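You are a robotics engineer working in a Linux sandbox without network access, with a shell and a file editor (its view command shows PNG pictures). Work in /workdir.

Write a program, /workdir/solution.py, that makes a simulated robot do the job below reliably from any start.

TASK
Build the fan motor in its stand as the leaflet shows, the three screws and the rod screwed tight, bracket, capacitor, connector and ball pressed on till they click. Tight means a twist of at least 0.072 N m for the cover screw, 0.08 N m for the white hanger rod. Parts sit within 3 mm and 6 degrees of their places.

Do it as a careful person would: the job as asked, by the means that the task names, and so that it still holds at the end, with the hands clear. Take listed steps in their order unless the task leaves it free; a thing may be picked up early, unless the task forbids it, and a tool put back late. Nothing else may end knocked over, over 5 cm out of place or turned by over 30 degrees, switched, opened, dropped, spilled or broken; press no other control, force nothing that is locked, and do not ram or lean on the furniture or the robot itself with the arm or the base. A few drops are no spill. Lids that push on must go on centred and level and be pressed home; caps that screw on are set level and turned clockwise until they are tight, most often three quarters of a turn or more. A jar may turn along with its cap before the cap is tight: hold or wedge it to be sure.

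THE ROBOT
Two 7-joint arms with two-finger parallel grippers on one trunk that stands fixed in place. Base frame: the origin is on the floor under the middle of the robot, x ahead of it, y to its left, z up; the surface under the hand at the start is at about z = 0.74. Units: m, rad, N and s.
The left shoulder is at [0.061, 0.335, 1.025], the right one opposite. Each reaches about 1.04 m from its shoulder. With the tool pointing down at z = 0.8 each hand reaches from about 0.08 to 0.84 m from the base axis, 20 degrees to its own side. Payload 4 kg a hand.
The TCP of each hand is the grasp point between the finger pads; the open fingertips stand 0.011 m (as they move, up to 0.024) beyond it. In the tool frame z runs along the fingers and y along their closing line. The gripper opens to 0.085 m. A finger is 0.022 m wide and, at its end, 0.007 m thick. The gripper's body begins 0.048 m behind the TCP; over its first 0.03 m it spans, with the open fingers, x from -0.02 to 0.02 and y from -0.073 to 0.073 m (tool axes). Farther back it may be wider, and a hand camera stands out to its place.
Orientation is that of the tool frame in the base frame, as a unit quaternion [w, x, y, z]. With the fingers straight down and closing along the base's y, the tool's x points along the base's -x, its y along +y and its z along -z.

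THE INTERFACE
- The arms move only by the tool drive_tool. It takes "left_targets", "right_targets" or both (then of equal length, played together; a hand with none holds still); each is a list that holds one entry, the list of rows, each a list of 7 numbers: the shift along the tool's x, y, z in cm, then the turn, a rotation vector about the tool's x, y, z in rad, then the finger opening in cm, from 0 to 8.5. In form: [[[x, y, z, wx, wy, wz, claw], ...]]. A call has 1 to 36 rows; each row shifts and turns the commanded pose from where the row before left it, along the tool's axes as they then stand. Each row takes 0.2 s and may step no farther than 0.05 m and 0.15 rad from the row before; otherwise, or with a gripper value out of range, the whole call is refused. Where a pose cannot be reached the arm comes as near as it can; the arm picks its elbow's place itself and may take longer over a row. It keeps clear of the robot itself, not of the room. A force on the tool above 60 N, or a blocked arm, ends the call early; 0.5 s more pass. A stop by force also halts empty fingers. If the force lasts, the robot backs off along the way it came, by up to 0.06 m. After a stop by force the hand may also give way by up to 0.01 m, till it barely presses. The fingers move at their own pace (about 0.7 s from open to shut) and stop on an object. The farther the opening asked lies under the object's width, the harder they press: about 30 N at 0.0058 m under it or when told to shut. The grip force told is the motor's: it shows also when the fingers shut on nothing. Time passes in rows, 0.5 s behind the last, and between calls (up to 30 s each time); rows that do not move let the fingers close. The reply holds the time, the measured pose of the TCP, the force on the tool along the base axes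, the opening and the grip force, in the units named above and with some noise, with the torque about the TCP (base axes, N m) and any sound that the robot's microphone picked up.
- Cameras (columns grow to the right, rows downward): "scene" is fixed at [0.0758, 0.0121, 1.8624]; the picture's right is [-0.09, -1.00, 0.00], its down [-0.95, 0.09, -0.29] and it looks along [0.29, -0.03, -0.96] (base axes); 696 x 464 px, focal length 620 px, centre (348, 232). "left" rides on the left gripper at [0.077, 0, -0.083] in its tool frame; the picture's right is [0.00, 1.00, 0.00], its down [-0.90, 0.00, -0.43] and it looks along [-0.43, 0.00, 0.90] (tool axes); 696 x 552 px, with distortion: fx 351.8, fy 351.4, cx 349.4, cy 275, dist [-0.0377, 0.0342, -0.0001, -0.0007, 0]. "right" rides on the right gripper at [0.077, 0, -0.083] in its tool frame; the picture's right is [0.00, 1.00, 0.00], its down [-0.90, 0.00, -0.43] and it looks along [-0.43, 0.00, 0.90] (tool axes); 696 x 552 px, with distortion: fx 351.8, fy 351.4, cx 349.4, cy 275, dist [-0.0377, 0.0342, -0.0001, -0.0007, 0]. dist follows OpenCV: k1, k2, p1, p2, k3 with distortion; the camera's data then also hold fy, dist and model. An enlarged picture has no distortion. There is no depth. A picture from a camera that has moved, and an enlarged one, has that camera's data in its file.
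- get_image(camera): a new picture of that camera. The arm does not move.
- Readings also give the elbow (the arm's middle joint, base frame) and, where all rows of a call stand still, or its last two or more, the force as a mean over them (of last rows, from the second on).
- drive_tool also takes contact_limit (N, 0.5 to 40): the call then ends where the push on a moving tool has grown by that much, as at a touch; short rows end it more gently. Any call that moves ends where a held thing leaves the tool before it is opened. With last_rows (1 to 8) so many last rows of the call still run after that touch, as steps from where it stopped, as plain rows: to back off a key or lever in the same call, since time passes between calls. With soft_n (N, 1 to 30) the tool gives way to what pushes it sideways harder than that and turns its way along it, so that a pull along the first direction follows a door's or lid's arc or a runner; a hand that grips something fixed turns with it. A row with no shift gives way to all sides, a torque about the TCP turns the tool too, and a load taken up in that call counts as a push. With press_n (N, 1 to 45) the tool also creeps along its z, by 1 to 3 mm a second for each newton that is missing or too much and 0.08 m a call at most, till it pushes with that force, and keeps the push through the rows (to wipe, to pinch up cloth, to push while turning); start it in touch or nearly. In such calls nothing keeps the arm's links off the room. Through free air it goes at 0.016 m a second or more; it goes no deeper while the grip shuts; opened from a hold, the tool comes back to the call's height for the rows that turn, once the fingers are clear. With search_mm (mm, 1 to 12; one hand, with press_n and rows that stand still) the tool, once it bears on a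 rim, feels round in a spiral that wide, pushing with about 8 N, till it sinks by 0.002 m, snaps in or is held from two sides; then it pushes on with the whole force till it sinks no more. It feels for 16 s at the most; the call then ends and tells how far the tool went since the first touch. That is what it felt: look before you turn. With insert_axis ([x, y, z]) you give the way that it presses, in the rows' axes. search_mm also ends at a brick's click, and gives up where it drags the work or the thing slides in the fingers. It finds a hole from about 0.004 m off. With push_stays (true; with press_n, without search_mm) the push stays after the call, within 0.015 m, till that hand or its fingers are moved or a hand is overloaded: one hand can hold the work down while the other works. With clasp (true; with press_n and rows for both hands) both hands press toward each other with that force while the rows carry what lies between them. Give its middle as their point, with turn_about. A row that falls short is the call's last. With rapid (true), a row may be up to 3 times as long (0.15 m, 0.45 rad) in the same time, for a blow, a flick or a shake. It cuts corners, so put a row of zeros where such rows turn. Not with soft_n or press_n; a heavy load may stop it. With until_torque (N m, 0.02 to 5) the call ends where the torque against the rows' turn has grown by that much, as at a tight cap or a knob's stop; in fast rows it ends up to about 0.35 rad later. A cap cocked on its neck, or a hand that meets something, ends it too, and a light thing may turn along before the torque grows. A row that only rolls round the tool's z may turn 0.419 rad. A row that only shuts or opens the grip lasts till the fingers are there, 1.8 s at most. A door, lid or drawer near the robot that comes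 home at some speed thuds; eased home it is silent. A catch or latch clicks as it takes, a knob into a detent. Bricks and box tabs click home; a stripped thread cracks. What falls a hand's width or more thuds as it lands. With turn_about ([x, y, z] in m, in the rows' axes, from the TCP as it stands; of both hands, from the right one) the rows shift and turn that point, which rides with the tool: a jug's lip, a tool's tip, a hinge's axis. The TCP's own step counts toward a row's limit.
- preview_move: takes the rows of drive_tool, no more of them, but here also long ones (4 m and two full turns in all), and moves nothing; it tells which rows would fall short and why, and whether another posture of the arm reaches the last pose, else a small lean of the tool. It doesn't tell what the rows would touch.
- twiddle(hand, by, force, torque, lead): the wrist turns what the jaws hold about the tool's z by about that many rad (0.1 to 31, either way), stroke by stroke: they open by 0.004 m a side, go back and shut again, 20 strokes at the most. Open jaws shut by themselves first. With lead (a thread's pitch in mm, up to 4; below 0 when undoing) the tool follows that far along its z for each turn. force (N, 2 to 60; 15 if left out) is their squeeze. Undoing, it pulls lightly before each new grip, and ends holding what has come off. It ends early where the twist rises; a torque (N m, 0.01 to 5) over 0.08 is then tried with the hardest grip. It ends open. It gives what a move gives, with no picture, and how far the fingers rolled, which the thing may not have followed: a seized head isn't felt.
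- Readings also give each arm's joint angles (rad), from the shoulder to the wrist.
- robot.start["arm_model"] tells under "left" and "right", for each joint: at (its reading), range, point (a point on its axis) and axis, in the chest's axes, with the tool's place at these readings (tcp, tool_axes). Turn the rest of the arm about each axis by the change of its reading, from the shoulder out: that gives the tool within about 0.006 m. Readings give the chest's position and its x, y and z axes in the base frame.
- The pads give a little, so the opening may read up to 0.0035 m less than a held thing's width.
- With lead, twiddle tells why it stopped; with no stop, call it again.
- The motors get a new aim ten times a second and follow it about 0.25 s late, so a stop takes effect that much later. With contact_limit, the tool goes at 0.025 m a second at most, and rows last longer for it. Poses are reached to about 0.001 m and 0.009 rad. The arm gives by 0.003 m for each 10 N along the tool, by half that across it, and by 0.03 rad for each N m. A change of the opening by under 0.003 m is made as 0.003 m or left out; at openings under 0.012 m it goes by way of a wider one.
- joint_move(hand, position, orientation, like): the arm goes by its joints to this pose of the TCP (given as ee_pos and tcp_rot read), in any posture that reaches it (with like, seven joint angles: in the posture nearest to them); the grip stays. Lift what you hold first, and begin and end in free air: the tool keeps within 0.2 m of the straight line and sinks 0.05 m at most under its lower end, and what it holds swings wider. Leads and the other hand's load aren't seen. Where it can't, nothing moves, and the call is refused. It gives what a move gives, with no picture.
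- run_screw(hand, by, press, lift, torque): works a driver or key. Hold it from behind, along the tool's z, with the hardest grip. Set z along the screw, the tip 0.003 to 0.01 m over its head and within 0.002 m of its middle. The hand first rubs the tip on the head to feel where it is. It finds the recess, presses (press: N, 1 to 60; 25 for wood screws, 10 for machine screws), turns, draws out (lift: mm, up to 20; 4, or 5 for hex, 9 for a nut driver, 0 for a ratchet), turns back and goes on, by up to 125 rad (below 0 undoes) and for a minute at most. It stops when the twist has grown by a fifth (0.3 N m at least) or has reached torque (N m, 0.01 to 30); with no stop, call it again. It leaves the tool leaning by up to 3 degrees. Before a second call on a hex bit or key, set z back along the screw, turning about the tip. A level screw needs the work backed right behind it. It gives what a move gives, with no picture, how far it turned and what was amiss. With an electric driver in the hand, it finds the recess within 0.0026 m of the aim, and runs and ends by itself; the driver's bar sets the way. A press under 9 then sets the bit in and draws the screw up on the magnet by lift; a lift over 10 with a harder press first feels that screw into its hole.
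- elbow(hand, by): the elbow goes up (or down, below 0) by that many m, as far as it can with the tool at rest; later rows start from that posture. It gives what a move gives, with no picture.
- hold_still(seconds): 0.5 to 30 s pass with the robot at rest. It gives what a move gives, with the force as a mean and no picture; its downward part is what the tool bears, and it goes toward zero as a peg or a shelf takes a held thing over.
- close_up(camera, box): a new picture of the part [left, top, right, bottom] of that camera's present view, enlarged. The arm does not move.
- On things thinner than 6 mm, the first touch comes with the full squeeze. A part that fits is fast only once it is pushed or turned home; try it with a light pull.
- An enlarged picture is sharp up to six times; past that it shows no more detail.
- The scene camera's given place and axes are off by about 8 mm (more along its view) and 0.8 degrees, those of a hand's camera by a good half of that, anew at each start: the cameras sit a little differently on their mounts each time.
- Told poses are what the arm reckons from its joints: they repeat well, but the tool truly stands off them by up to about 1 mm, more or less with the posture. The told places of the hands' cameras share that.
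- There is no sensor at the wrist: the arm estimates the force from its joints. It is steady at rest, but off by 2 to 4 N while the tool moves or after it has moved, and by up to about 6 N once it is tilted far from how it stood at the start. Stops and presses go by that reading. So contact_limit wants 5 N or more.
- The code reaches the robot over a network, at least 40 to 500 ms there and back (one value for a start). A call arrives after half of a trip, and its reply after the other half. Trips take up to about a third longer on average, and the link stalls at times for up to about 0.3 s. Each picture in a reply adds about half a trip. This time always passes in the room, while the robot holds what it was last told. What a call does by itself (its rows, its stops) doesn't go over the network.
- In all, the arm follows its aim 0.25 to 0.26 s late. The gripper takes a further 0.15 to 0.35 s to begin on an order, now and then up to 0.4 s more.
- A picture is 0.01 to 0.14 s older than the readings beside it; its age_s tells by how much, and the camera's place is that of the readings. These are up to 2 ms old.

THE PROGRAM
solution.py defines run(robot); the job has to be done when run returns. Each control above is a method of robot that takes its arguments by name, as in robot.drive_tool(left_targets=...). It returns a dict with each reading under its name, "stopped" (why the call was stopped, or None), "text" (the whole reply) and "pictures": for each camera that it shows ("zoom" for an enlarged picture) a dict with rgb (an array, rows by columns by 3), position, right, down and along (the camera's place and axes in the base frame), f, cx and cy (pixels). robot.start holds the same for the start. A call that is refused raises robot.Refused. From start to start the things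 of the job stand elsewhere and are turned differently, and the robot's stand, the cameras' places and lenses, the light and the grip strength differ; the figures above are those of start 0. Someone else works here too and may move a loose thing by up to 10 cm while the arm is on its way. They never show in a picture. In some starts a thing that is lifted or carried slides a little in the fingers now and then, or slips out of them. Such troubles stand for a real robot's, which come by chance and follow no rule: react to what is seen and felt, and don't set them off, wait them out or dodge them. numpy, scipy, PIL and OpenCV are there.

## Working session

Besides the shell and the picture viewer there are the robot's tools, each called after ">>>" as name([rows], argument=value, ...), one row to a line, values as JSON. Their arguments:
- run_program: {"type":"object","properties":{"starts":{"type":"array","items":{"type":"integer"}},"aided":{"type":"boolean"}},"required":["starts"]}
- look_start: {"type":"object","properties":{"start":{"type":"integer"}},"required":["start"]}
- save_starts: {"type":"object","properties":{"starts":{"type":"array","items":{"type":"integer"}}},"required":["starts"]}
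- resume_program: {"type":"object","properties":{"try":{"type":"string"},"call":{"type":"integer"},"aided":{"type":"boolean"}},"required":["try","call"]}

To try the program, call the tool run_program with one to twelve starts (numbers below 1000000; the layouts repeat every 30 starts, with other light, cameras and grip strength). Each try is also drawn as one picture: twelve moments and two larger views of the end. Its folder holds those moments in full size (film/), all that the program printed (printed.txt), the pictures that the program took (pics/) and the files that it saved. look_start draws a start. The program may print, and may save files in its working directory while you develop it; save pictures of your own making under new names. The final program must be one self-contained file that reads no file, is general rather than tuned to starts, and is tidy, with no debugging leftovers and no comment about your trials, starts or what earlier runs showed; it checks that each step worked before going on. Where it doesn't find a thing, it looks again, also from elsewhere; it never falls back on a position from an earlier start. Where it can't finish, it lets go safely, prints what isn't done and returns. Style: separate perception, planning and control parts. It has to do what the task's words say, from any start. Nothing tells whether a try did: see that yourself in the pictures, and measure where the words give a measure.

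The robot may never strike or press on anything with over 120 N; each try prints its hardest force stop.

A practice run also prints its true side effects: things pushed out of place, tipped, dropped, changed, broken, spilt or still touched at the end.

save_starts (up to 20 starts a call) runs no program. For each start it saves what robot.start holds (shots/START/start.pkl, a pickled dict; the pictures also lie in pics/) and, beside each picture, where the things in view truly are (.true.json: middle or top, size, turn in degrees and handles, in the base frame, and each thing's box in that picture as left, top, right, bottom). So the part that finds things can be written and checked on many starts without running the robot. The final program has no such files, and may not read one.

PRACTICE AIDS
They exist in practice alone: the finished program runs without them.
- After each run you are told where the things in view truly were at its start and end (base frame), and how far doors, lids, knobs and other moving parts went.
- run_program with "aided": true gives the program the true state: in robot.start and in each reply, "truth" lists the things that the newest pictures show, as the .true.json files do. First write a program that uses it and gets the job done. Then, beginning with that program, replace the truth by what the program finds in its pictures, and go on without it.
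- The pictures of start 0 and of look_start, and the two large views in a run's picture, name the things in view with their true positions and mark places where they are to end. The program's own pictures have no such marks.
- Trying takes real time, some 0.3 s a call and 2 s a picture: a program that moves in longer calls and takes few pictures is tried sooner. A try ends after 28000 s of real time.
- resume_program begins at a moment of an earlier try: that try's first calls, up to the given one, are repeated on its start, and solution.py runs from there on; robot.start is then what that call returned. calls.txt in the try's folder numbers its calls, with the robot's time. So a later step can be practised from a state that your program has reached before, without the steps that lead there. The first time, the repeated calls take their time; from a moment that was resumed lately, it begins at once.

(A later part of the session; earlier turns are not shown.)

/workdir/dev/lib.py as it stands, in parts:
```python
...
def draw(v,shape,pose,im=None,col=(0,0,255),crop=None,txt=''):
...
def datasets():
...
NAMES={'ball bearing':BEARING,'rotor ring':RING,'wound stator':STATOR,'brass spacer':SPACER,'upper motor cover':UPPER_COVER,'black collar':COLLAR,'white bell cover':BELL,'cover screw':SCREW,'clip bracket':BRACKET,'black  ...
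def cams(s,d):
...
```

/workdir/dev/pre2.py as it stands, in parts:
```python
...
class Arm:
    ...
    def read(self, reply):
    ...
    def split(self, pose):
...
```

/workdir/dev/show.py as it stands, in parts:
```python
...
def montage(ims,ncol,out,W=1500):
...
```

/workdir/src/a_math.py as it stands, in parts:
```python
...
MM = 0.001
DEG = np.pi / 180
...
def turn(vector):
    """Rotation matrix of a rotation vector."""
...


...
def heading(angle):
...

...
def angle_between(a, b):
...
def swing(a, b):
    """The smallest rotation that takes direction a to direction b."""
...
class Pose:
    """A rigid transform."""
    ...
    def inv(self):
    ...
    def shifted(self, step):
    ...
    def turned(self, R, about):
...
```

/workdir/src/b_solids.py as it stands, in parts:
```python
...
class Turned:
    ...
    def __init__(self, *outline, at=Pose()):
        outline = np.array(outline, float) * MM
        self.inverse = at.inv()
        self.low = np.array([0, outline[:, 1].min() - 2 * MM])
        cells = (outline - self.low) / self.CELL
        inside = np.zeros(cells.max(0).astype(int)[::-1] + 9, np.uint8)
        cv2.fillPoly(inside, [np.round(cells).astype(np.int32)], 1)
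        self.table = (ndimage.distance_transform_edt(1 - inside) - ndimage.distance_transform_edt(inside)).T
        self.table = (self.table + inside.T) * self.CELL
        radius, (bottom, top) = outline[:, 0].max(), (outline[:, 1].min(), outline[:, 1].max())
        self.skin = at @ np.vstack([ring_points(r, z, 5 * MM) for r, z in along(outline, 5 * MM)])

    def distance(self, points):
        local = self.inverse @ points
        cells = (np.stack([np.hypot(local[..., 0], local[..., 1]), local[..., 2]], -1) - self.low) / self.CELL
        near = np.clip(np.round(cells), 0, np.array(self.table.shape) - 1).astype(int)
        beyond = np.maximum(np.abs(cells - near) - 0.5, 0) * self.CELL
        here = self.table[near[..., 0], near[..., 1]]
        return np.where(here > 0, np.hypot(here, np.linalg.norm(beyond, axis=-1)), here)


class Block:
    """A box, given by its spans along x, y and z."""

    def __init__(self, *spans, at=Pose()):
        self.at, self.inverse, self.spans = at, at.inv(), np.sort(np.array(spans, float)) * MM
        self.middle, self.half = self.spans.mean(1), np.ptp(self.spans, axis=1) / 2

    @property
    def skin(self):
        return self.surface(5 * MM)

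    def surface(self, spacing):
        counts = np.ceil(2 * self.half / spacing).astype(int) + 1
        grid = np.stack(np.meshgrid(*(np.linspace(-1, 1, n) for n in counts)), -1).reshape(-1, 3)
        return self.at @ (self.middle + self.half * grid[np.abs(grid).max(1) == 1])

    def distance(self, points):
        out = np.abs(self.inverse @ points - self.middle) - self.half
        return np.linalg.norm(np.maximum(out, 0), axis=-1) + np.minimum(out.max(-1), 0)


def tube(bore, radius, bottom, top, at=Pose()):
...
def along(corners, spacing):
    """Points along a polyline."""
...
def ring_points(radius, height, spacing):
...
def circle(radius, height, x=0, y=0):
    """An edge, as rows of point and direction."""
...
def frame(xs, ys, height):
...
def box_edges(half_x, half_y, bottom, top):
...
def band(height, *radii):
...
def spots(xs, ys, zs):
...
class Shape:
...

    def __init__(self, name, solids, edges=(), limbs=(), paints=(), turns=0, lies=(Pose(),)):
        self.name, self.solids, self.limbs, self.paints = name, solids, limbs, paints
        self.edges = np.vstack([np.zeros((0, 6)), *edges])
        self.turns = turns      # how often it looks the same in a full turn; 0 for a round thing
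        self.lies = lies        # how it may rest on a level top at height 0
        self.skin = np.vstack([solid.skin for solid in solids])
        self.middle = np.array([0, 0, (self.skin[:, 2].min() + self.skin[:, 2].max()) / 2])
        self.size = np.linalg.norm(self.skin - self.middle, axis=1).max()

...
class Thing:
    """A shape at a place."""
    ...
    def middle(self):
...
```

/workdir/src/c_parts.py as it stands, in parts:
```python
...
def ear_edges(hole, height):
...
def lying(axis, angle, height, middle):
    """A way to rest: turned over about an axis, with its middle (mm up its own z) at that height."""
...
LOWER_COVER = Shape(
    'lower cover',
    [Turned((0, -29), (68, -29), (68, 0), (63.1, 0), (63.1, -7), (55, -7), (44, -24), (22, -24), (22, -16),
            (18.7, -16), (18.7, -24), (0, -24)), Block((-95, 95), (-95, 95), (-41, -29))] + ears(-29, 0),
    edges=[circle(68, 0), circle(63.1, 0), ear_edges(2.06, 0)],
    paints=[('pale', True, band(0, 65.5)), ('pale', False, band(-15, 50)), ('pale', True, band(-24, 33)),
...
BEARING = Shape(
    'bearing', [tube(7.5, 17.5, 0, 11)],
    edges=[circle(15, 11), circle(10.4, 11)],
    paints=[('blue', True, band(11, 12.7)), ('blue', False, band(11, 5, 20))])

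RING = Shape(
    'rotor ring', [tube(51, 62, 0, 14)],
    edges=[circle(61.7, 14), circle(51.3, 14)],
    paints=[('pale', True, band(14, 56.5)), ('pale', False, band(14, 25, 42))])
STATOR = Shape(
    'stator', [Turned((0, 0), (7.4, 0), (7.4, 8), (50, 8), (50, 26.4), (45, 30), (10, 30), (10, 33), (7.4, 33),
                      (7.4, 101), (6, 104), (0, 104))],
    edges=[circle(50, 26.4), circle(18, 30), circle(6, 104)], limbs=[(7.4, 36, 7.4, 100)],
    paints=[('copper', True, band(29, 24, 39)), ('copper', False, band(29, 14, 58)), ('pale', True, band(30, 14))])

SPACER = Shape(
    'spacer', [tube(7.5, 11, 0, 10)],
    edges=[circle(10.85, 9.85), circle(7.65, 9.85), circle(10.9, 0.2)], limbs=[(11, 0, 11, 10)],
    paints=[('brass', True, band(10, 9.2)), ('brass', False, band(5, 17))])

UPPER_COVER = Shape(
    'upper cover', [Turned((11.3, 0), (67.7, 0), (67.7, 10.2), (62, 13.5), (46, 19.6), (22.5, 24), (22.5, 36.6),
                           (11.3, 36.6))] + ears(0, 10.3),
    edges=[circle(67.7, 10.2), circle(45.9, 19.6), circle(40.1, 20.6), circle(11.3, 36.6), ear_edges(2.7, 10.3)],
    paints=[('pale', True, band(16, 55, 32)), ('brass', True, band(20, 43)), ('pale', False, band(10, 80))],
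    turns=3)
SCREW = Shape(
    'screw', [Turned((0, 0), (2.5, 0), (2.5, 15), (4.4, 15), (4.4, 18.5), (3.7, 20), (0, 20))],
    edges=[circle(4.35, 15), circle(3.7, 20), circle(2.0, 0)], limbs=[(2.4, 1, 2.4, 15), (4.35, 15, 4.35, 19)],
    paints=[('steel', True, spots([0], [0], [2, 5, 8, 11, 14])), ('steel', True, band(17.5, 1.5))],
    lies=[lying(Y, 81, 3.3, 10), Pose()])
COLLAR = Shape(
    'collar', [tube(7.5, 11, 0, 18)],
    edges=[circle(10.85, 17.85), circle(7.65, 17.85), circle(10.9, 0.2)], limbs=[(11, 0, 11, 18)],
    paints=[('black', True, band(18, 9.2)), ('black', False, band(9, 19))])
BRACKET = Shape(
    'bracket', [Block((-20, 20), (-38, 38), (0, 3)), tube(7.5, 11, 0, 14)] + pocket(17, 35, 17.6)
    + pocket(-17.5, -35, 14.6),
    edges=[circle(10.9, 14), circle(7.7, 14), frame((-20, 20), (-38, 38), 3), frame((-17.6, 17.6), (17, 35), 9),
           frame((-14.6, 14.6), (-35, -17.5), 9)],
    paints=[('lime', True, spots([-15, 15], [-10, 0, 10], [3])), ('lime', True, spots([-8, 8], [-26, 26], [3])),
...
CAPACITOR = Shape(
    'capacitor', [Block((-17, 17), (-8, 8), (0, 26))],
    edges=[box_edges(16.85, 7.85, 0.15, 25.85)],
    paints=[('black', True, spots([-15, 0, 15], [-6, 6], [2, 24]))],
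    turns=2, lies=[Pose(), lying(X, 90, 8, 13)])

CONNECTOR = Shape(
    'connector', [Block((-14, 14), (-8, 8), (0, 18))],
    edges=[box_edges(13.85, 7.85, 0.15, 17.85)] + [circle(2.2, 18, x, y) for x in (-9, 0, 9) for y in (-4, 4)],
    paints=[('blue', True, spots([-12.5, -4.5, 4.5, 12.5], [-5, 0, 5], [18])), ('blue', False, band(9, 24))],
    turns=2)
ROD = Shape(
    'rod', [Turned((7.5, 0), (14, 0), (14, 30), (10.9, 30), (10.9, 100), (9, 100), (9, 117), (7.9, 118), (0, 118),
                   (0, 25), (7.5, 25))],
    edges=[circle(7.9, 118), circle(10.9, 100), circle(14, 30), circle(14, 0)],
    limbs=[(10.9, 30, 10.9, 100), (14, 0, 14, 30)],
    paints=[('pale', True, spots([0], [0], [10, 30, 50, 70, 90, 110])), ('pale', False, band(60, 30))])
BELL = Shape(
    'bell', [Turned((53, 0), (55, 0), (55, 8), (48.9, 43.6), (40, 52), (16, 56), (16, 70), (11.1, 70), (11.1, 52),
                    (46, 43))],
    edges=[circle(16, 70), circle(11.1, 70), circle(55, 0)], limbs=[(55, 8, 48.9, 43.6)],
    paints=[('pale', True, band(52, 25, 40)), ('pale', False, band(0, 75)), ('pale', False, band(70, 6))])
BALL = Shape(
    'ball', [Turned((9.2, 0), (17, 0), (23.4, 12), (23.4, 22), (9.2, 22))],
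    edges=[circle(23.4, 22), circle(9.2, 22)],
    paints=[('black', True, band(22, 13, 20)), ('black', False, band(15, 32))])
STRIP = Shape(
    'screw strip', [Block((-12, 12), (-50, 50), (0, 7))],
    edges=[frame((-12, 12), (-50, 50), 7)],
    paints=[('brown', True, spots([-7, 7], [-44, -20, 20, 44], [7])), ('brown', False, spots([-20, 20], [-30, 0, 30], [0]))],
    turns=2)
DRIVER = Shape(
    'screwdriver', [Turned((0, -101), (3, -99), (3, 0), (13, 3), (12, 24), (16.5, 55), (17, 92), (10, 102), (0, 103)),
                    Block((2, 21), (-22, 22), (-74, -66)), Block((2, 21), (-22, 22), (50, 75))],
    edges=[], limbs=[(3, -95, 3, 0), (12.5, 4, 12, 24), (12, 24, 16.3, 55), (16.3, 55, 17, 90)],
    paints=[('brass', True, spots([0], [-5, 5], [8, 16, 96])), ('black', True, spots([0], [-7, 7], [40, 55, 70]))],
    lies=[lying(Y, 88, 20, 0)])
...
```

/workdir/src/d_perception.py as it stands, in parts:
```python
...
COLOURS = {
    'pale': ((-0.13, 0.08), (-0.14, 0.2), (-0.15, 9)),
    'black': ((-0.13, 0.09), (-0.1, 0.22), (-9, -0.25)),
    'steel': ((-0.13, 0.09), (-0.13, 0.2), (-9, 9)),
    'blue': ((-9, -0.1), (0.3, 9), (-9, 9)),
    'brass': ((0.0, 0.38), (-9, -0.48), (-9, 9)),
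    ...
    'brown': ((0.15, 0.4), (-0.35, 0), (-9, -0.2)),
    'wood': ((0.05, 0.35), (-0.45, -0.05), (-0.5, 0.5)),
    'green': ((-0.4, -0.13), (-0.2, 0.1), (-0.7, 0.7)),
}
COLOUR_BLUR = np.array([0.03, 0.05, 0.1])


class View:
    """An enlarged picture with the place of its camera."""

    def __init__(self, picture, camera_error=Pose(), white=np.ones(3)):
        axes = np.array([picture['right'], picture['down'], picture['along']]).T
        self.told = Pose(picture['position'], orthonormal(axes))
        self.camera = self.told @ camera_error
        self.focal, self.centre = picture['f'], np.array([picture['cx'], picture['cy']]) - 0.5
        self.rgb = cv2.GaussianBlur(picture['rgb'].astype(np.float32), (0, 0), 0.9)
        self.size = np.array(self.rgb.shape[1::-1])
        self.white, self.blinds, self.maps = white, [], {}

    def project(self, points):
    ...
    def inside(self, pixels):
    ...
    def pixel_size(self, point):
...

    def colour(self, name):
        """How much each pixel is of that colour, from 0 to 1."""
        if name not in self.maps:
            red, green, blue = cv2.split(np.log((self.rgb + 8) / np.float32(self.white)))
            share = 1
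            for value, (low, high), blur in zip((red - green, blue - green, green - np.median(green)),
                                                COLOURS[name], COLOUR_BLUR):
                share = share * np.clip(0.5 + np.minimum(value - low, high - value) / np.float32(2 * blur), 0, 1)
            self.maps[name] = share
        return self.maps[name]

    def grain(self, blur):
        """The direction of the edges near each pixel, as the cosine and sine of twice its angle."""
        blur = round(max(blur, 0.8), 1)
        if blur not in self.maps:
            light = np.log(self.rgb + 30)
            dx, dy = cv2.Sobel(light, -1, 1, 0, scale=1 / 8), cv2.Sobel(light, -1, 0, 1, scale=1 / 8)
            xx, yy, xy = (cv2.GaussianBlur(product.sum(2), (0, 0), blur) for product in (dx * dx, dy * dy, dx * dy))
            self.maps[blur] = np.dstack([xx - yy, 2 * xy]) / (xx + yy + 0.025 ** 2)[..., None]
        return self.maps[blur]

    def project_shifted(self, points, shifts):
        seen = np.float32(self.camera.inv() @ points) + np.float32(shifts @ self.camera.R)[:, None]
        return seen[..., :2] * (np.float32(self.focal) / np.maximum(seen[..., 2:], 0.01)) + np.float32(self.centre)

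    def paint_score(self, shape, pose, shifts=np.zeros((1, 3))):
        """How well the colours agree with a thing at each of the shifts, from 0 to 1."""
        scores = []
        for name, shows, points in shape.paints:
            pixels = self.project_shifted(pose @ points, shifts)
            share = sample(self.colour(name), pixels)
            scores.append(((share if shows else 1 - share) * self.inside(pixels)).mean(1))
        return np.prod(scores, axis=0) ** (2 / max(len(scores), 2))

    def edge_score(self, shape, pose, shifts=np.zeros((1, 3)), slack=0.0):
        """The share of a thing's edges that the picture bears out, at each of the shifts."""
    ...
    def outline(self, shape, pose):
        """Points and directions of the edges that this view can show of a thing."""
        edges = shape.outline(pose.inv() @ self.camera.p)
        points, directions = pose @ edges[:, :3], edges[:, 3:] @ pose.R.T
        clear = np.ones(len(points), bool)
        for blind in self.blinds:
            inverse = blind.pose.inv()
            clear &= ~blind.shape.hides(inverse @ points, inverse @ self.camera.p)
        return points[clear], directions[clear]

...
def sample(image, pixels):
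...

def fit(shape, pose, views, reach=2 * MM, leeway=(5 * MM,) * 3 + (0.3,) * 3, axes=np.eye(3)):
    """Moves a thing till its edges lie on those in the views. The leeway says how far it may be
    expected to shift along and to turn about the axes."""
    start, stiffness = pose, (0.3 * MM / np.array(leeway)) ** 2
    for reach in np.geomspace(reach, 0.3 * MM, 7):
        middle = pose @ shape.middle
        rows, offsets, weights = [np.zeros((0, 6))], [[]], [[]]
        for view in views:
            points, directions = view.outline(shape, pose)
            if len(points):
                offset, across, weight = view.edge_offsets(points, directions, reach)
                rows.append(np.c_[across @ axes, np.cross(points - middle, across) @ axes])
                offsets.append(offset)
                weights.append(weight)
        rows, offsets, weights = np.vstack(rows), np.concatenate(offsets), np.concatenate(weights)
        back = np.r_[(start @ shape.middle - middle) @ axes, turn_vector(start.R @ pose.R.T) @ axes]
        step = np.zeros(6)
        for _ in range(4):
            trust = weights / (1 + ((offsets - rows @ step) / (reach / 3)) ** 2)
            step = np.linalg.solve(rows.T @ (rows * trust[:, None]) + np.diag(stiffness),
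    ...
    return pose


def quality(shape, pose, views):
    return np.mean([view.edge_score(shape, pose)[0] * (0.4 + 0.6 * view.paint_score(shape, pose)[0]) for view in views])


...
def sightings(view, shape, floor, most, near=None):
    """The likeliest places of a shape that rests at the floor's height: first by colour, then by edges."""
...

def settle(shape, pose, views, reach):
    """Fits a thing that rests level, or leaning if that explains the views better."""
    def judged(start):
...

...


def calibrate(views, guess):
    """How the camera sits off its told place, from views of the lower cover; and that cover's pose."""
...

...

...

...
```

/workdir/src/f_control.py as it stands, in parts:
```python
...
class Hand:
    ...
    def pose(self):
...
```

View /tmp/m1.png

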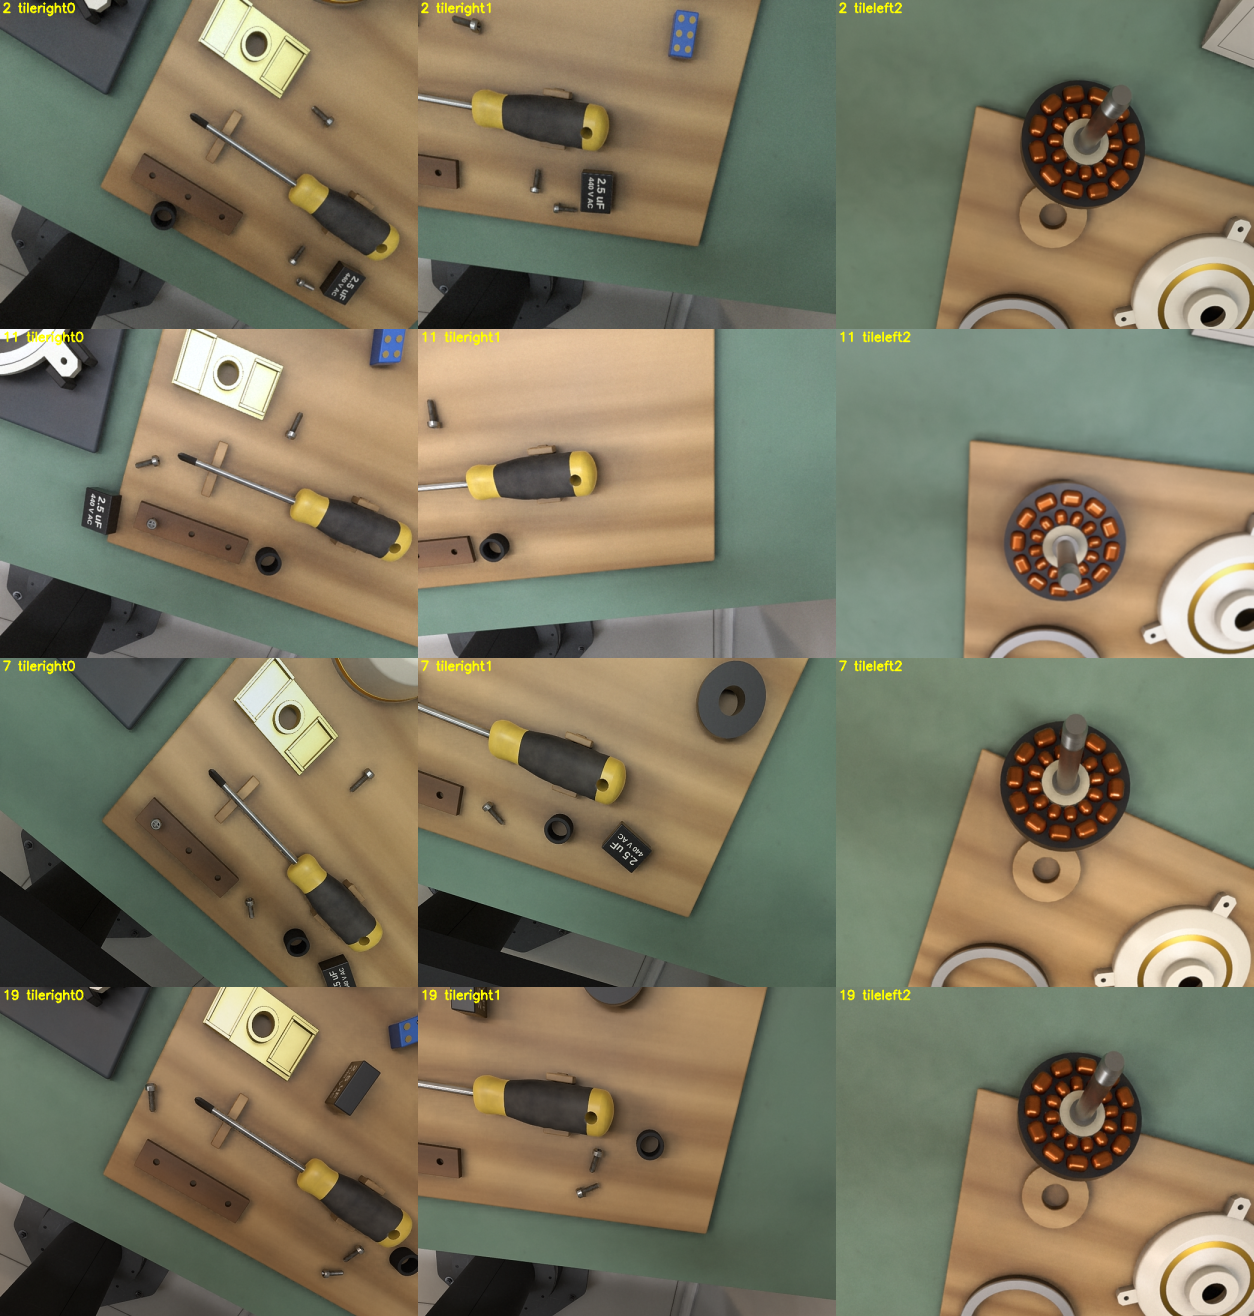

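```bash
cd /workdir; python3 - <<'E'
import re
def sub(f,a,b):
    s=open(f).read(); assert a in s,a; open(f,'w').write(s.replace(a,b))
f='src/b_solids.py'
sub(f,"        radius, (bottom, top) = outline[:, 0].max(), (outline[:, 1].min(), outline[:, 1].max())\n","")
sub(f,"self.skin = at @ np.vstack([ring_points(r, z, 5 * MM) for r, z in along(outline, 5 * MM)])","self.skin = at @ np.vstack([ring_points(r, z, 5 * MM) for r, z in along(outline, 5 * MM)])")
sub(f,"""    def distance(self, points):
        return self.shape.distance(self.pose.inv() @ points)""","""    @property
    def skin(self):
        return self.pose @ self.shape.skin

    def distance(self, points):
        return self.shape.distance(self.pose.inv() @ points)

    def hides(self, points, eye):
        inverse = self.pose.inv()
        return self.shape.hides(inverse @ points, inverse @ eye)""")
f='src/c_parts.py'
sub(f,"edges=[circle(15, 11), circle(10.4, 11)]","edges=[circle(14.85, 11), circle(10.3, 11)]")
sub(f,"edges=[circle(61.7, 14), circle(51.3, 14)]","edges=[circle(61.5, 13.8), circle(51.1, 13.8)]")
sub(f,"edges=[circle(50, 26.4), circle(18, 30), circle(6, 104)]","edges=[circle(49.7, 26.4), circle(18, 30.4), circle(6, 104)]")
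sub(f,"""'spacer', [tube(7.5, 11, 0, 10)],
    edges=[circle(10.85, 9.85), circle(7.65, 9.85), circle(10.9, 0.2)], limbs=[(11, 0, 11, 10)],""","""'spacer', [tube(7.5, 10.8, 0, 10)],
    edges=[circle(10.55, 9.8), circle(7.75, 9.8), circle(10.7, 0.4)], limbs=[(10.75, 0.5, 10.75, 9.5)],""")
sub(f,"""'collar', [tube(7.5, 11, 0, 18)],
    edges=[circle(10.85, 17.85), circle(7.65, 17.85), circle(10.9, 0.2)], limbs=[(11, 0, 11, 18)],""","""'collar', [tube(7.8, 10.8, 0, 18)],
    edges=[circle(10.65, 17.8), circle(8.1, 17.8), circle(10.7, 0.4)], limbs=[(10.75, 0.5, 10.75, 17.5)],""")
sub(f,"edges=[circle(67.7, 10.2), circle(45.9, 19.6), circle(40.1, 20.6), circle(11.3, 36.6), ear_edges(2.7, 10.3)]","edges=[circle(67.45, 10.2), circle(45.8, 19.6), circle(39.8, 20.6), circle(11.3, 36.6), ear_edges(2.7, 10.3)]")
sub(f,"edges=[circle(10.9, 14), circle(7.7, 14), frame((-20, 20), (-38, 38), 3),","edges=[circle(10.8, 14), circle(8.05, 14), frame((-19.7, 19.7), (-38, 38), 3.4),")
sub(f,"box_edges(16.85, 7.85, 0.15, 25.85)","box_edges(16.8, 7.8, 0.3, 25.6)")
sub(f,"box_edges(13.85, 7.85, 0.15, 17.85)","box_edges(13.8, 7.8, 0.3, 17.6)")
sub(f,"edges=[circle(16, 70), circle(11.1, 70), circle(55, 0)]","edges=[circle(15.9, 70), circle(11.25, 70), circle(55, 0.5)]")
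f='src/d_perception.py'
sub(f,"""            inverse = blind.pose.inv()
            clear &= ~blind.shape.hides(inverse @ points, inverse @ self.camera.p)
""","""            clear &= ~blind.hides(points, self.camera.p)
""")
E
cat > dev/scr.py <<'E'
exec(open('/workdir/dev/lib.py').read())
ims=[]
for s,d in datasets().items():
    if s not in (2,3,7,8,14,19): continue
    C=cams(s,d); n=0
    for i,o in enumerate(d['things']):
        if o['name']!='cover screw' or f'screw{i}a' not in d or f'screw{i}b' not in d: continue
        n+=1
        if n>2: break
        for k in 'ab':
            z=d[f'screw{i}{k}']; v=View(z,*C[z['hand']]); c=v.project(np.array(o['centre'])); h=0.014/v.pixel_size(np.array(o['centre'])); sc=110/h
            ims.append(cv2.warpAffine(np.ascontiguousarray(z['rgb'][:,:,::-1]),np.array([[sc,0,110-sc*c[0]],[0,sc,110-sc*c[1]]]),(220,220),flags=cv2.INTER_CUBIC))
ims=ims[:24]; ims+=[ims[0]*0]*(24-len(ims))
cv2.imwrite('/tmp/m1.png',np.vstack([np.hstack(ims[i:i+6]) for i in range(0,24,6)]))
E
python3 dev/scr.py
```

```text
(no output)
```

View /tmp/m1.png

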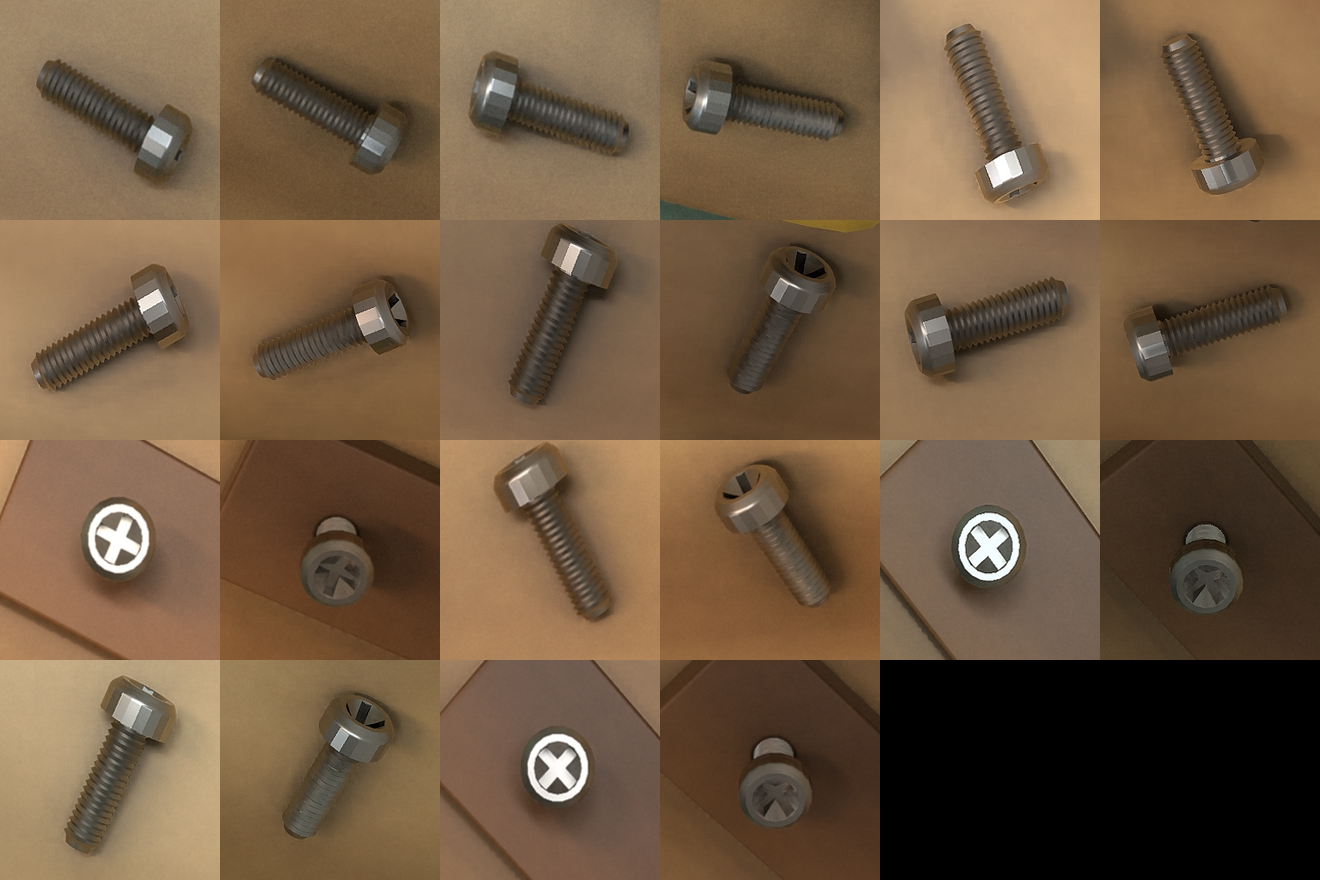

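```bash
cd /workdir; python3 - <<'E'
def sub(f,a,b):
    s=open(f).read(); assert a in s,a; open(f,'w').write(s.replace(a,b))
f='src/c_parts.py'
sub(f,"""(4.4, 18.5), (3.7, 20), (0, 20))],
    edges=[circle(4.35, 15), circle(3.7, 20), circle(2.0, 0)], limbs=[(2.4, 1, 2.4, 15), (4.35, 15, 4.35, 19)],
    paints=[('steel', True, spots([0], [0], [2, 5, 8, 11, 14])), ('steel', True, band(17.5, 1.5))],""","""(4.4, 18.2), (3.6, 20), (0, 20))],
    edges=[circle(4.35, 15), circle(3.6, 20), circle(1.9, 0)], limbs=[(2.3, 1, 2.3, 15), (4.35, 15, 4.35, 18.4)],
    paints=[('steel', True, spots([0], [0], [2, 5, 8, 11, 14])), ('steel', True, band(17.5, 1.5)),
            ('steel', False, band(8, 8))],""")
f='src/d_perception.py'
s=open(f).read()
a=s.index('def settle('); b=s.index('def calibrate(')
s=s[:a]+'''def fitted(shape, start, views, reach, leeway=LOOSE, axes=np.eye(3)):
    pose = fit(shape, start, views, reach, leeway, axes)
    return Thing(shape, pose, quality(shape, pose, views))


def settle(shape, pose, views, floors, reach):
    """Fits a loose thing: level on one of the floors, or leaning if that explains the views better."""
    pivot = pose @ shape.paints[0][2].mean(0)
    sight = (pivot - views[0].camera.p) / (pivot - views[0].camera.p)[2]
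    lie = min(shape.lies, key=lambda lie: angle_between(lie.R[2], pose.R[2]))
    level = pose.turned(swing(pose.R @ lie.R[2], Z), pivot)
    starts = [level.shifted(sight * (floor + lie.p[2] - level.p[2])) for floor in floors]
    best = max((fitted(shape, start, views, reach, LEVEL) for start in starts), key=lambda thing: thing.quality)
    if shape.leans and 0.03 < best.quality < 0.8:
        starts = [pose] + [level.turned(turn(heading(k * np.pi / 4) * shape.leans), pivot) for k in range(8)]
        leaning = max((fitted(shape, start, views, reach) for start in starts), key=lambda thing: thing.quality)
        if leaning.quality > best.quality + 0.07:
            return leaning
    return best


def recognise(views, shapes, floors, known=()):
    """The things of these shapes that the views show, beside the known ones. Large things come first, so
    that no part of one is taken for a small thing."""
    found = []
    for shape in sorted(set(shapes), key=lambda shape: -shape.size):
        count, others, candidates = shapes.count(shape), [*known, *found], []
        for view in views:
            view.blinds = [thing for thing in others if view.inside(view.project(thing.skin)).any()]
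            for pose in sightings(view, shape, floors[0], count + 2):
                if not any(clash(Thing(shape, pose), other) for other in view.blinds):
                    candidates.append(settle(shape, pose, [view], floors[:1], 2 * MM))
        for thing in sorted(candidates, key=lambda thing: -thing.quality):
            if count and thing.quality > LEAST_QUALITY and not any(clash(thing, other) for other in [*known, *found]):
                found.append(thing)
                count -= 1
    return found


def clash(a, b):
    """Whether two things would take up the same room."""
    if a.shape is b.shape:
        return np.linalg.norm(a.middle - b.middle) < 0.8 * a.shape.size
    if {a.shape, b.shape} == {SCREW, STRIP}:
        return False
    small, large = sorted((a, b), key=lambda thing: thing.shape.size)
    above = small.middle + Z * np.arange(0, 0.06, 3 * MM)[:, None]
    return large.distance(above).min() < 0 or (large.distance(small.skin) < -MM).mean() > 0.15


'''+s[b:]
s=s.replace("COLOUR_BLUR = np.array([0.03, 0.05, 0.1])\n","""COLOUR_BLUR = np.array([0.03, 0.05, 0.1])
LEAST_QUALITY = 0.2

# How far a thing may be expected to be off, along and about x, y and z.
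LOOSE = (5 * MM, 5 * MM, 5 * MM, 0.3, 0.3, 0.3)
LEVEL = (5 * MM, 5 * MM, 0.05 * MM, 0.001, 0.001, 0.3)
""")
s=s.replace("def fit(shape, pose, views, reach=2 * MM, leeway=(5 * MM,) * 3 + (0.3,) * 3, axes=np.eye(3)):","def fit(shape, pose, views, reach=2 * MM, leeway=LOOSE, axes=np.eye(3)):")
open(f,'w').write(s)
f='src/b_solids.py'
sub(f,"turns=0, lies=(Pose(),)):","turns=0, lies=(Pose(),), leans=0):")
sub(f,"""        self.skin = np.vstack([solid.skin""","""        self.leans = leans * DEG    # how it typically leans when it has not come to rest flat
        self.skin = np.vstack([solid.skin""")
f='src/c_parts.py'
sub(f,"('blue', False, band(11, 5, 20))])","('blue', False, band(11, 5, 20))], leans=20)")
sub(f,"('pale', True, band(30, 14))])","('pale', True, band(30, 14))],\n    leans=29)")
sub(f,"('brass', False, band(5, 17))])","('brass', False, band(5, 17))], leans=30)")
sub(f,"turns=2, lies=[Pose(), lying(X, 90, 8, 13)])","turns=2, lies=[Pose(), lying(X, 90, 8, 13)], leans=20)")
E
cat > dev/surv.py <<'E'
exec(open('/workdir/dev/lib.py').read())
import collections
SIDES={'left':[BEARING,BEARING,RING,STATOR,SPACER,UPPER_COVER],'right':[SCREW]*3+[COLLAR,BRACKET,CAPACITOR,CONNECTOR,ROD,BELL,BALL,STRIP,DRIVER]}
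ims=[]; Q=collections.defaultdict(list); part=int(sys.argv[1]); 
for n,(s,d) in enumerate(datasets().items()):
    if s in(23,26,28) or n%2!=part: continue
    C=cams(s,d); t0=time.time()
    for h in sys.argv[2].split(','):
        vs=[View(d[k],*C[h]) for k in d if k.startswith('tile'+h)]
        found=recognise(vs,SIDES[h],[0.748,0.740])
        for o in d['things']:
            sh=NAMES.get(o['name']); c=np.array(o['centre'])
            if sh not in SIDES[h]: continue
            if sh is UPPER_COVER: c=c-[.01,0,0]
            m=[t for t in found if t.shape is sh and np.linalg.norm((t.middle-c)[:2])<0.012]
            if m: Q[sh.name].append(m[0].quality); m[0].ok=True
            else:
                print(s,'MISS',sh.name,(c-d['org'])*1e3,o['tilt'])
                v=min(vs,key=lambda v:np.abs((v.project(c)-v.size/2)/v.size).max()); ims.append(draw(v,sh,Pose(c-sh.middle),crop=2,txt=f'{s} miss {sh.name}'))
        for t in found:
            if t.shape is STRIP: Q['strip'].append(t.quality); print(s,'strip',(t.middle-d['org'])*1e3) if abs(t.middle[0]-d['org'][0]+.112)>.004 or abs(t.middle[1]-d['org'][1]+.183)>.004 else 0
            elif not hasattr(t,'ok'):
                print(s,'FALSE',t.shape.name,(t.middle-d['org'])*1e3,'%.2f'%t.quality)
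                v=min(vs,key=lambda v:np.abs((v.project(t.middle)-v.size/2)/v.size).max()); v.blinds=[]; ims.append(draw(v,t.shape,t.pose,crop=2,txt=f'{s} false {t.shape.name}'))
    print(s,'%.0fs'%(time.time()-t0),end='; ')
print()
for k,v in Q.items(): print(k,np.sort(v)[:6],'med %.2f'%np.median(v))
if ims: montage(ims[:18],6,f'/tmp/m{part+1}.png')
E
export OMP_NUM_THREADS=1 OPENBLAS_NUM_THREADS=1; (python3 dev/surv.py 0 left,right > /tmp/o0 2>&1 & python3 dev/surv.py 1 left,right > /tmp/o1 2>&1; wait); cat /tmp/o0 /tmp/o1
```

```text
1 MISS screw [-120. -122.  751.] 81
1 MISS capacitor [  13. -248.  761.] 0
1 FALSE screwdriver [ -54.22 -248.17  768.03] 0.55
1 FALSE capacitor [-288.93 -114.67  761.  ] 0.49
1 FALSE screw [ -64.34 -237.77  751.3 ] 0.66
1 25s; 2 MISS screw [-128. -326.  752.] 81
2 MISS screw [-107. -299.  752.] 81
2 MISS capacitor [-107. -352.  756.] 90
2 FALSE screwdriver [ -54.76 -247.23  768.03] 0.56
2 FALSE capacitor [ 10.53 -70.82 754.92] 0.41
2 FALSE screw [ -61.36 -200.7   751.3 ] 0.36
2 FALSE screw [ -60.61 -191.01  751.3 ] 0.35
2 23s; 10 MISS screw [-124. -118.  752.] 81
10 MISS capacitor [  12. -235.  756.] 90
10 FALSE screwdriver [ -53.56 -248.8   768.04] 0.56
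10 FALSE capacitor [ 16.69 -76.17 765.09] 0.50
10 FALSE screw [ -62.21 -193.06  751.3 ] 0.36
10 20s; 17 MISS capacitor [  13. -248.  761.] 0
17 FALSE screwdriver [ -54.77 -248.36  768.03] 0.57
17 FALSE capacitor [-43.15 -77.95 761.17] 0.52
17 21s; 22 MISS screw [-102. -286.  752.] 81
22 MISS capacitor [-107. -252.  756.] 90
22 FALSE screwdriver [ -54.81 -253.9   768.03] 0.52
22 FALSE capacitor [-249.31  -58.64  761.4 ] 0.47
22 FALSE screw [ 110.05 -244.71  751.3 ] 0.37
22 22s; 3 MISS capacitor [ -60. -120.  756.] 90
3 FALSE screwdriver [ -52.62 -248.96  768.03] 0.59
3 FALSE capacitor [-29.51 -81.35 761.44] 0.48
3 24s; 7 MISS capacitor [-101. -374.  756.] 90
7 MISS screw [-113. -262.  752.] 81
7 FALSE capacitor [ 10.18 -75.29 762.35] 0.40
7 FALSE screw [ -65.24 -233.08  751.3 ] 0.37
7 23s; 
bearing [0.87 0.89 0.9  0.9  0.91 0.91] med 0.92
rotor ring [0.98 0.98 0.98 0.98 0.98 0.98] med 0.98
stator [0.37 0.5  0.67 0.68 0.69 0.69] med 0.68
spacer [0.64 0.79 0.85 0.85 0.87 0.88] med 0.85
upper cover [0.77 0.78 0.82 0.84 0.84 0.86] med 0.84
collar [0.8  0.82 0.84 0.85 0.86 0.9 ] med 0.85
bell [0.86 0.86 0.87 0.88 0.88 0.89] med 0.88
screw [0.31 0.35 0.41 0.41 0.43 0.45] med 0.46
bracket [0.68 0.69 0.73 0.74 0.74 0.77] med 0.74
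connector [0.74 0.76 0.83 0.84 0.84 0.84] med 0.84
rod [0.28 0.52 0.55 0.57 0.63 0.65] med 0.57
ball [0.83 0.83 0.83 0.84 0.84 0.85] med 0.84
strip [0.45 0.46 0.48 0.53 0.56 0.59] med 0.53
screwdriver [0.5] med 0.50
11 MISS capacitor [-120. -103.  753.] 67
11 FALSE screwdriver [ -51.92 -250.24  768.03] 0.49
11 strip [-111.7  -159.54  751.5 ]
11 FALSE capacitor [  9.51 -72.22 760.69] 0.44
11 25s; 24 MISS capacitor [  13. -248.  761.] 0
24 FALSE screwdriver [ -55.54 -249.86  768.04] 0.56
24 FALSE capacitor [-256.94 -242.14  766.5 ] 0.43
24 25s; 14 MISS screw [  44. -184.  751.] 81
14 MISS capacitor [  46. -145.  756.] 90
14 FALSE screwdriver [ -53.26 -252.48  768.03] 0.54
14 FALSE capacitor [ 10.95 -71.45 756.2 ] 0.48
14 FALSE screw [  -8.91 -156.22  758.  ] 0.40
14 22s; 19 MISS screw [-119. -341.  751.] 81
19 MISS capacitor [  13. -248.  761.] 0
19 FALSE screwdriver [ -51.11 -250.57  768.03] 0.52
19 FALSE capacitor [ 17.56 -75.31 765.71] 0.50
19 FALSE screw [ -60.63 -231.95  751.3 ] 0.39
19 21s; 6 MISS screw [-108. -309.  752.] 81
6 MISS capacitor [-122. -257.  756.] 90
6 FALSE capacitor [ 18.26 -76.69 767.46] 0.45
6 FALSE screw [ -71.46 -380.42  758.  ] 0.44
6 23s; 8 MISS screw [-138. -248.  752.] 81
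8 MISS capacitor [  13. -248.  761.] 0
8 FALSE capacitor [-231.72 -207.93  763.66] 0.48
8 FALSE screw [ -61.06 -196.06  751.3 ] 0.34
8 23s; 
bearing [0.89 0.9  0.9  0.91 0.91 0.91] med 0.92
rotor ring [0.91 0.97 0.98 0.98 0.98 0.98] med 0.98
stator [0.57 0.67 0.68 0.68 0.68 0.71] med 0.68
spacer [0.67 0.86 0.86 0.86 0.87 0.87] med 0.86
upper cover [0.8  0.8  0.81 0.81 0.83 0.85] med 0.81
collar [0.83 0.84 0.86 0.86 0.87 0.91] med 0.86
bell [0.81 0.86 0.86 0.89 0.89 0.9 ] med 0.87
screw [0.41 0.47 0.47 0.48 0.49 0.5 ] med 0.52
bracket [0.65 0.69 0.71 0.72 0.74 0.83] med 0.72
connector [0.7  0.77 0.8  0.8  0.82 0.87] med 0.80
rod [0.52 0.62 0.64 0.65 0.65 0.65] med 0.65
ball [0.81 0.82 0.82 0.87 0.88 0.9 ] med 0.85
strip [0.41 0.47 0.51 0.54 0.56 0.64] med 0.52
screwdriver [0.57 0.57] med 0.57
```

View /tmp/m1.png

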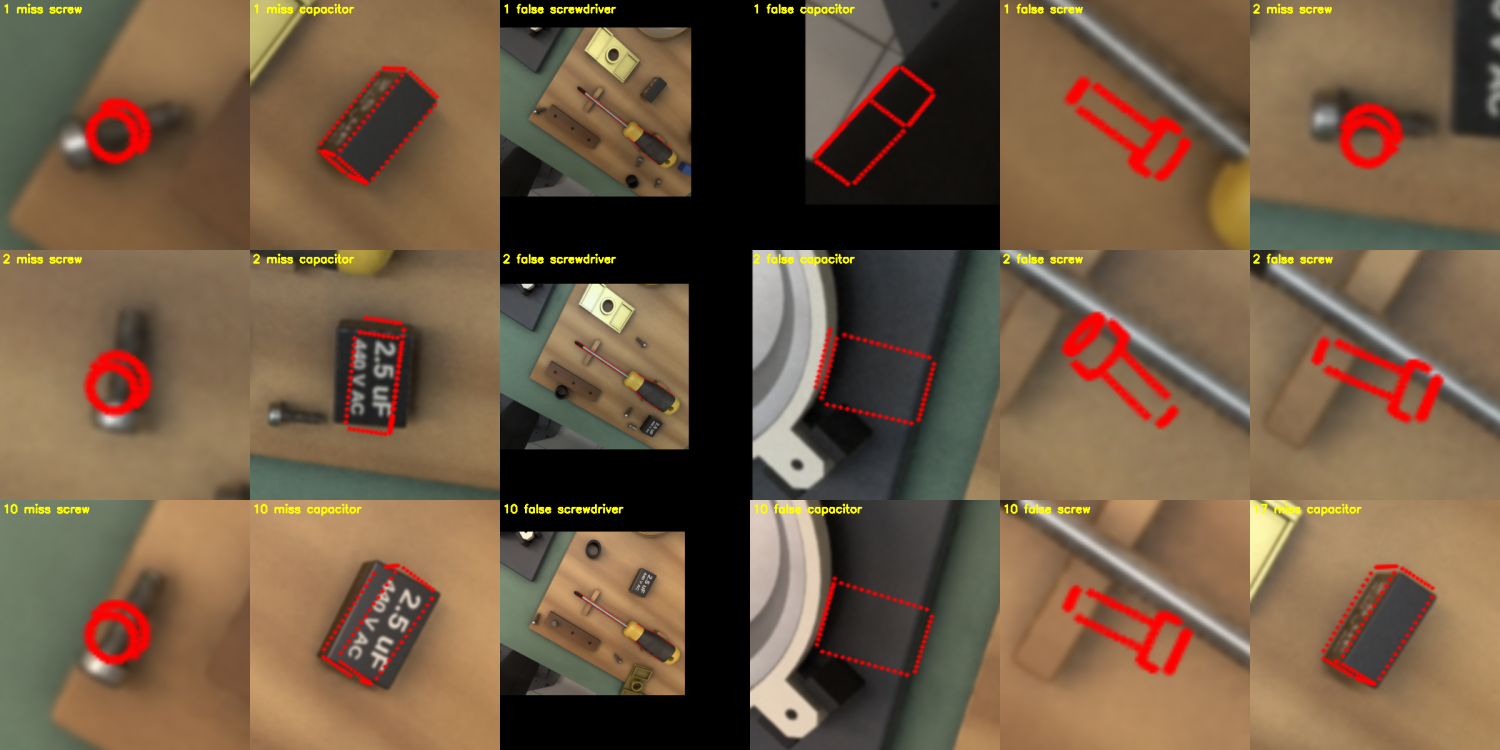

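```bash
cd /workdir; python3 - <<'E'
def sub(f,a,b):
    s=open(f).read(); assert a in s,a; open(f,'w').write(s.replace(a,b))
f='src/c_parts.py'
sub(f,"paints=[('black', True, spots([-15, 0, 15], [-6, 6], [2, 24]))],","paints=[('black', True, spots([-15, 0, 15], [-6, 6], [2, 24])), ('black', False, spots([-25], [0], [8, 13, 18])),\n            ('black', False, spots([25], [0], [8, 13, 18]))],")
f='src/d_perception.py'
sub(f,"    'steel': ((-0.13, 0.09), (-0.13, 0.2), (-9, 9)),\n","")
sub(f,"    'wood': ((0.05, 0.35), (-0.45, -0.05), (-0.5, 0.5)),\n","")
s=open(f).read()
a=s.index('    def colour(self'); b=s.index('    def grain(')
s=s[:a]+'''    def colour(self, name):
        """How much each pixel is of that colour, from 0 to 1. Steel is what is greyer than its surroundings."""
        if name not in self.maps:
            red, green, blue = cv2.split(np.log((self.rgb + 8) / np.float32(self.white)))
            if name == 'steel':
                chroma = np.hypot(red - green, blue - green)
                around = cv2.medianBlur(np.uint8(np.minimum(chroma, 1) * 255), 71) / np.float32(255)
                self.maps[name] = np.clip(0.5 + (0.65 * around - chroma) / 0.06, 0, 1)
            else:
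                values = red - green, blue - green, green - np.median(green)
                self.maps[name] = np.prod([np.clip(0.5 + np.minimum(value - low, high - value) / (2 * blur), 0, 1)
                                           for value, (low, high), blur in zip(values, COLOURS[name], COLOUR_BLUR)], 0)
        return self.maps[name]

    def explain(self, things):
        """Takes note of things in the view: they hide edges, and their colours are not those of other things."""
        self.blinds = [thing for thing in things if self.inside(self.project(thing.skin)).any()]
        self.unexplained = np.ones(self.rgb.shape[:2], np.float32)
        for thing in self.blinds:
            if thing.shape is not STRIP:
                pixels, radius = self.project(thing.skin), int(3.5 * MM / self.pixel_size(thing.middle))
                for pixel in pixels[self.inside(pixels)].astype(int).tolist():
                    cv2.circle(self.unexplained, pixel, radius, 0, -1)

'''+s[b:]
s=s.replace("COLOUR_BLUR = np.array([0.03, 0.05, 0.1])","COLOUR_BLUR = 0.03, 0.05, 0.1")
s=s.replace("        self.white, self.blinds, self.maps = white, [], {}\n","        self.white, self.maps = white, {}\n        self.explain([])\n")
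s=s.replace("share = sample(self.colour(name), pixels)\n","share = sample(self.colour(name) * self.unexplained, pixels)\n")
s=s.replace("view.edge_score(shape, pose)[0] * (0.4 + 0.6 * view.paint_score(shape, pose)[0])","view.edge_score(shape, pose)[0] * (0.1 + 0.9 * view.paint_score(shape, pose)[0] ** 0.5)")
s=s.replace("            view.blinds = [thing for thing in others if view.inside(view.project(thing.skin)).any()]\n","            view.explain(others)\n")
open(f,'w').write(s)
sub('dev/surv.py',"[0.748,0.740])","[0.748,0.740],[Thing(LOWER_COVER,Pose(d['org']+[.0178,.007,.781]))])")
sub('dev/surv.py',"            elif not hasattr(t,'ok'):","            elif t.shape is DRIVER: Q['drv'].append(t.quality)\n            elif not hasattr(t,'ok'):")
sub('dev/surv.py',"            if sh not in SIDES[h]: continue","            if sh not in SIDES[h] or sh is DRIVER: continue")
E
export OMP_NUM_THREADS=1 OPENBLAS_NUM_THREADS=1; (python3 dev/surv.py 0 right > /tmp/o0 2>&1 & python3 dev/surv.py 1 right > /tmp/o1 2>&1; wait); cat /tmp/o0 /tmp/o1
```

```text
1 MISS screw [-120. -122.  751.] 81
1 FALSE screw [ -96.65 -378.46  758.  ] 0.34
1 24s; 2 20s; 10 18s; 17 MISS screw [-115. -116.  751.] 77
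17 FALSE screw [ -75.03 -136.62  758.  ] 0.46
17 22s; 22 MISS screw [-102. -286.  752.] 81
22 FALSE screw [  21.37 -262.43  758.  ] 0.33
22 20s; 3 22s; 7 19s; 
collar [0.8  0.82 0.84 0.85 0.86 0.9 ] med 0.85
bell [0.86 0.87 0.87 0.88 0.88 0.89] med 0.88
screw [0.33 0.37 0.4  0.41 0.41 0.44] med 0.46
bracket [0.7  0.73 0.76 0.77 0.78 0.79] med 0.77
capacitor [0.64 0.71 0.71 0.76 0.79 0.83] med 0.76
connector [0.76 0.78 0.83 0.84 0.84 0.84] med 0.84
rod [0.29 0.3  0.56 0.6  0.65 0.67] med 0.60
ball [0.83 0.83 0.83 0.84 0.84 0.85] med 0.84
drv [0.52 0.53 0.56 0.58 0.58 0.6 ] med 0.58
strip [0.47 0.48 0.5  0.55 0.58 0.6 ] med 0.55
11 strip [-111.7  -159.54  751.5 ]
11 22s; 24 23s; 14 19s; 19 MISS screw [-119. -341.  751.] 81
19 FALSE screw [ -70.07 -388.47  758.  ] 0.41
19 21s; 6 MISS screw [-108. -309.  752.] 81
6 FALSE screw [ -71.46 -380.42  758.  ] 0.44
6 21s; 8 22s; 
collar [0.83 0.84 0.86 0.86 0.87 0.91] med 0.86
bell [0.83 0.86 0.86 0.89 0.89 0.9 ] med 0.87
screw [0.41 0.47 0.47 0.48 0.49 0.5 ] med 0.53
bracket [0.71 0.72 0.74 0.77 0.78 0.84] med 0.75
capacitor [0.44 0.58 0.7  0.71 0.77 0.82] med 0.71
connector [0.7  0.77 0.8  0.8  0.82 0.87] med 0.80
rod [0.55 0.63 0.66 0.67 0.67 0.67] med 0.67
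ball [0.81 0.82 0.82 0.87 0.88 0.9 ] med 0.85
drv [0.49 0.52 0.54 0.56 0.57 0.57] med 0.55
strip [0.42 0.49 0.52 0.55 0.58 0.65] med 0.54
```

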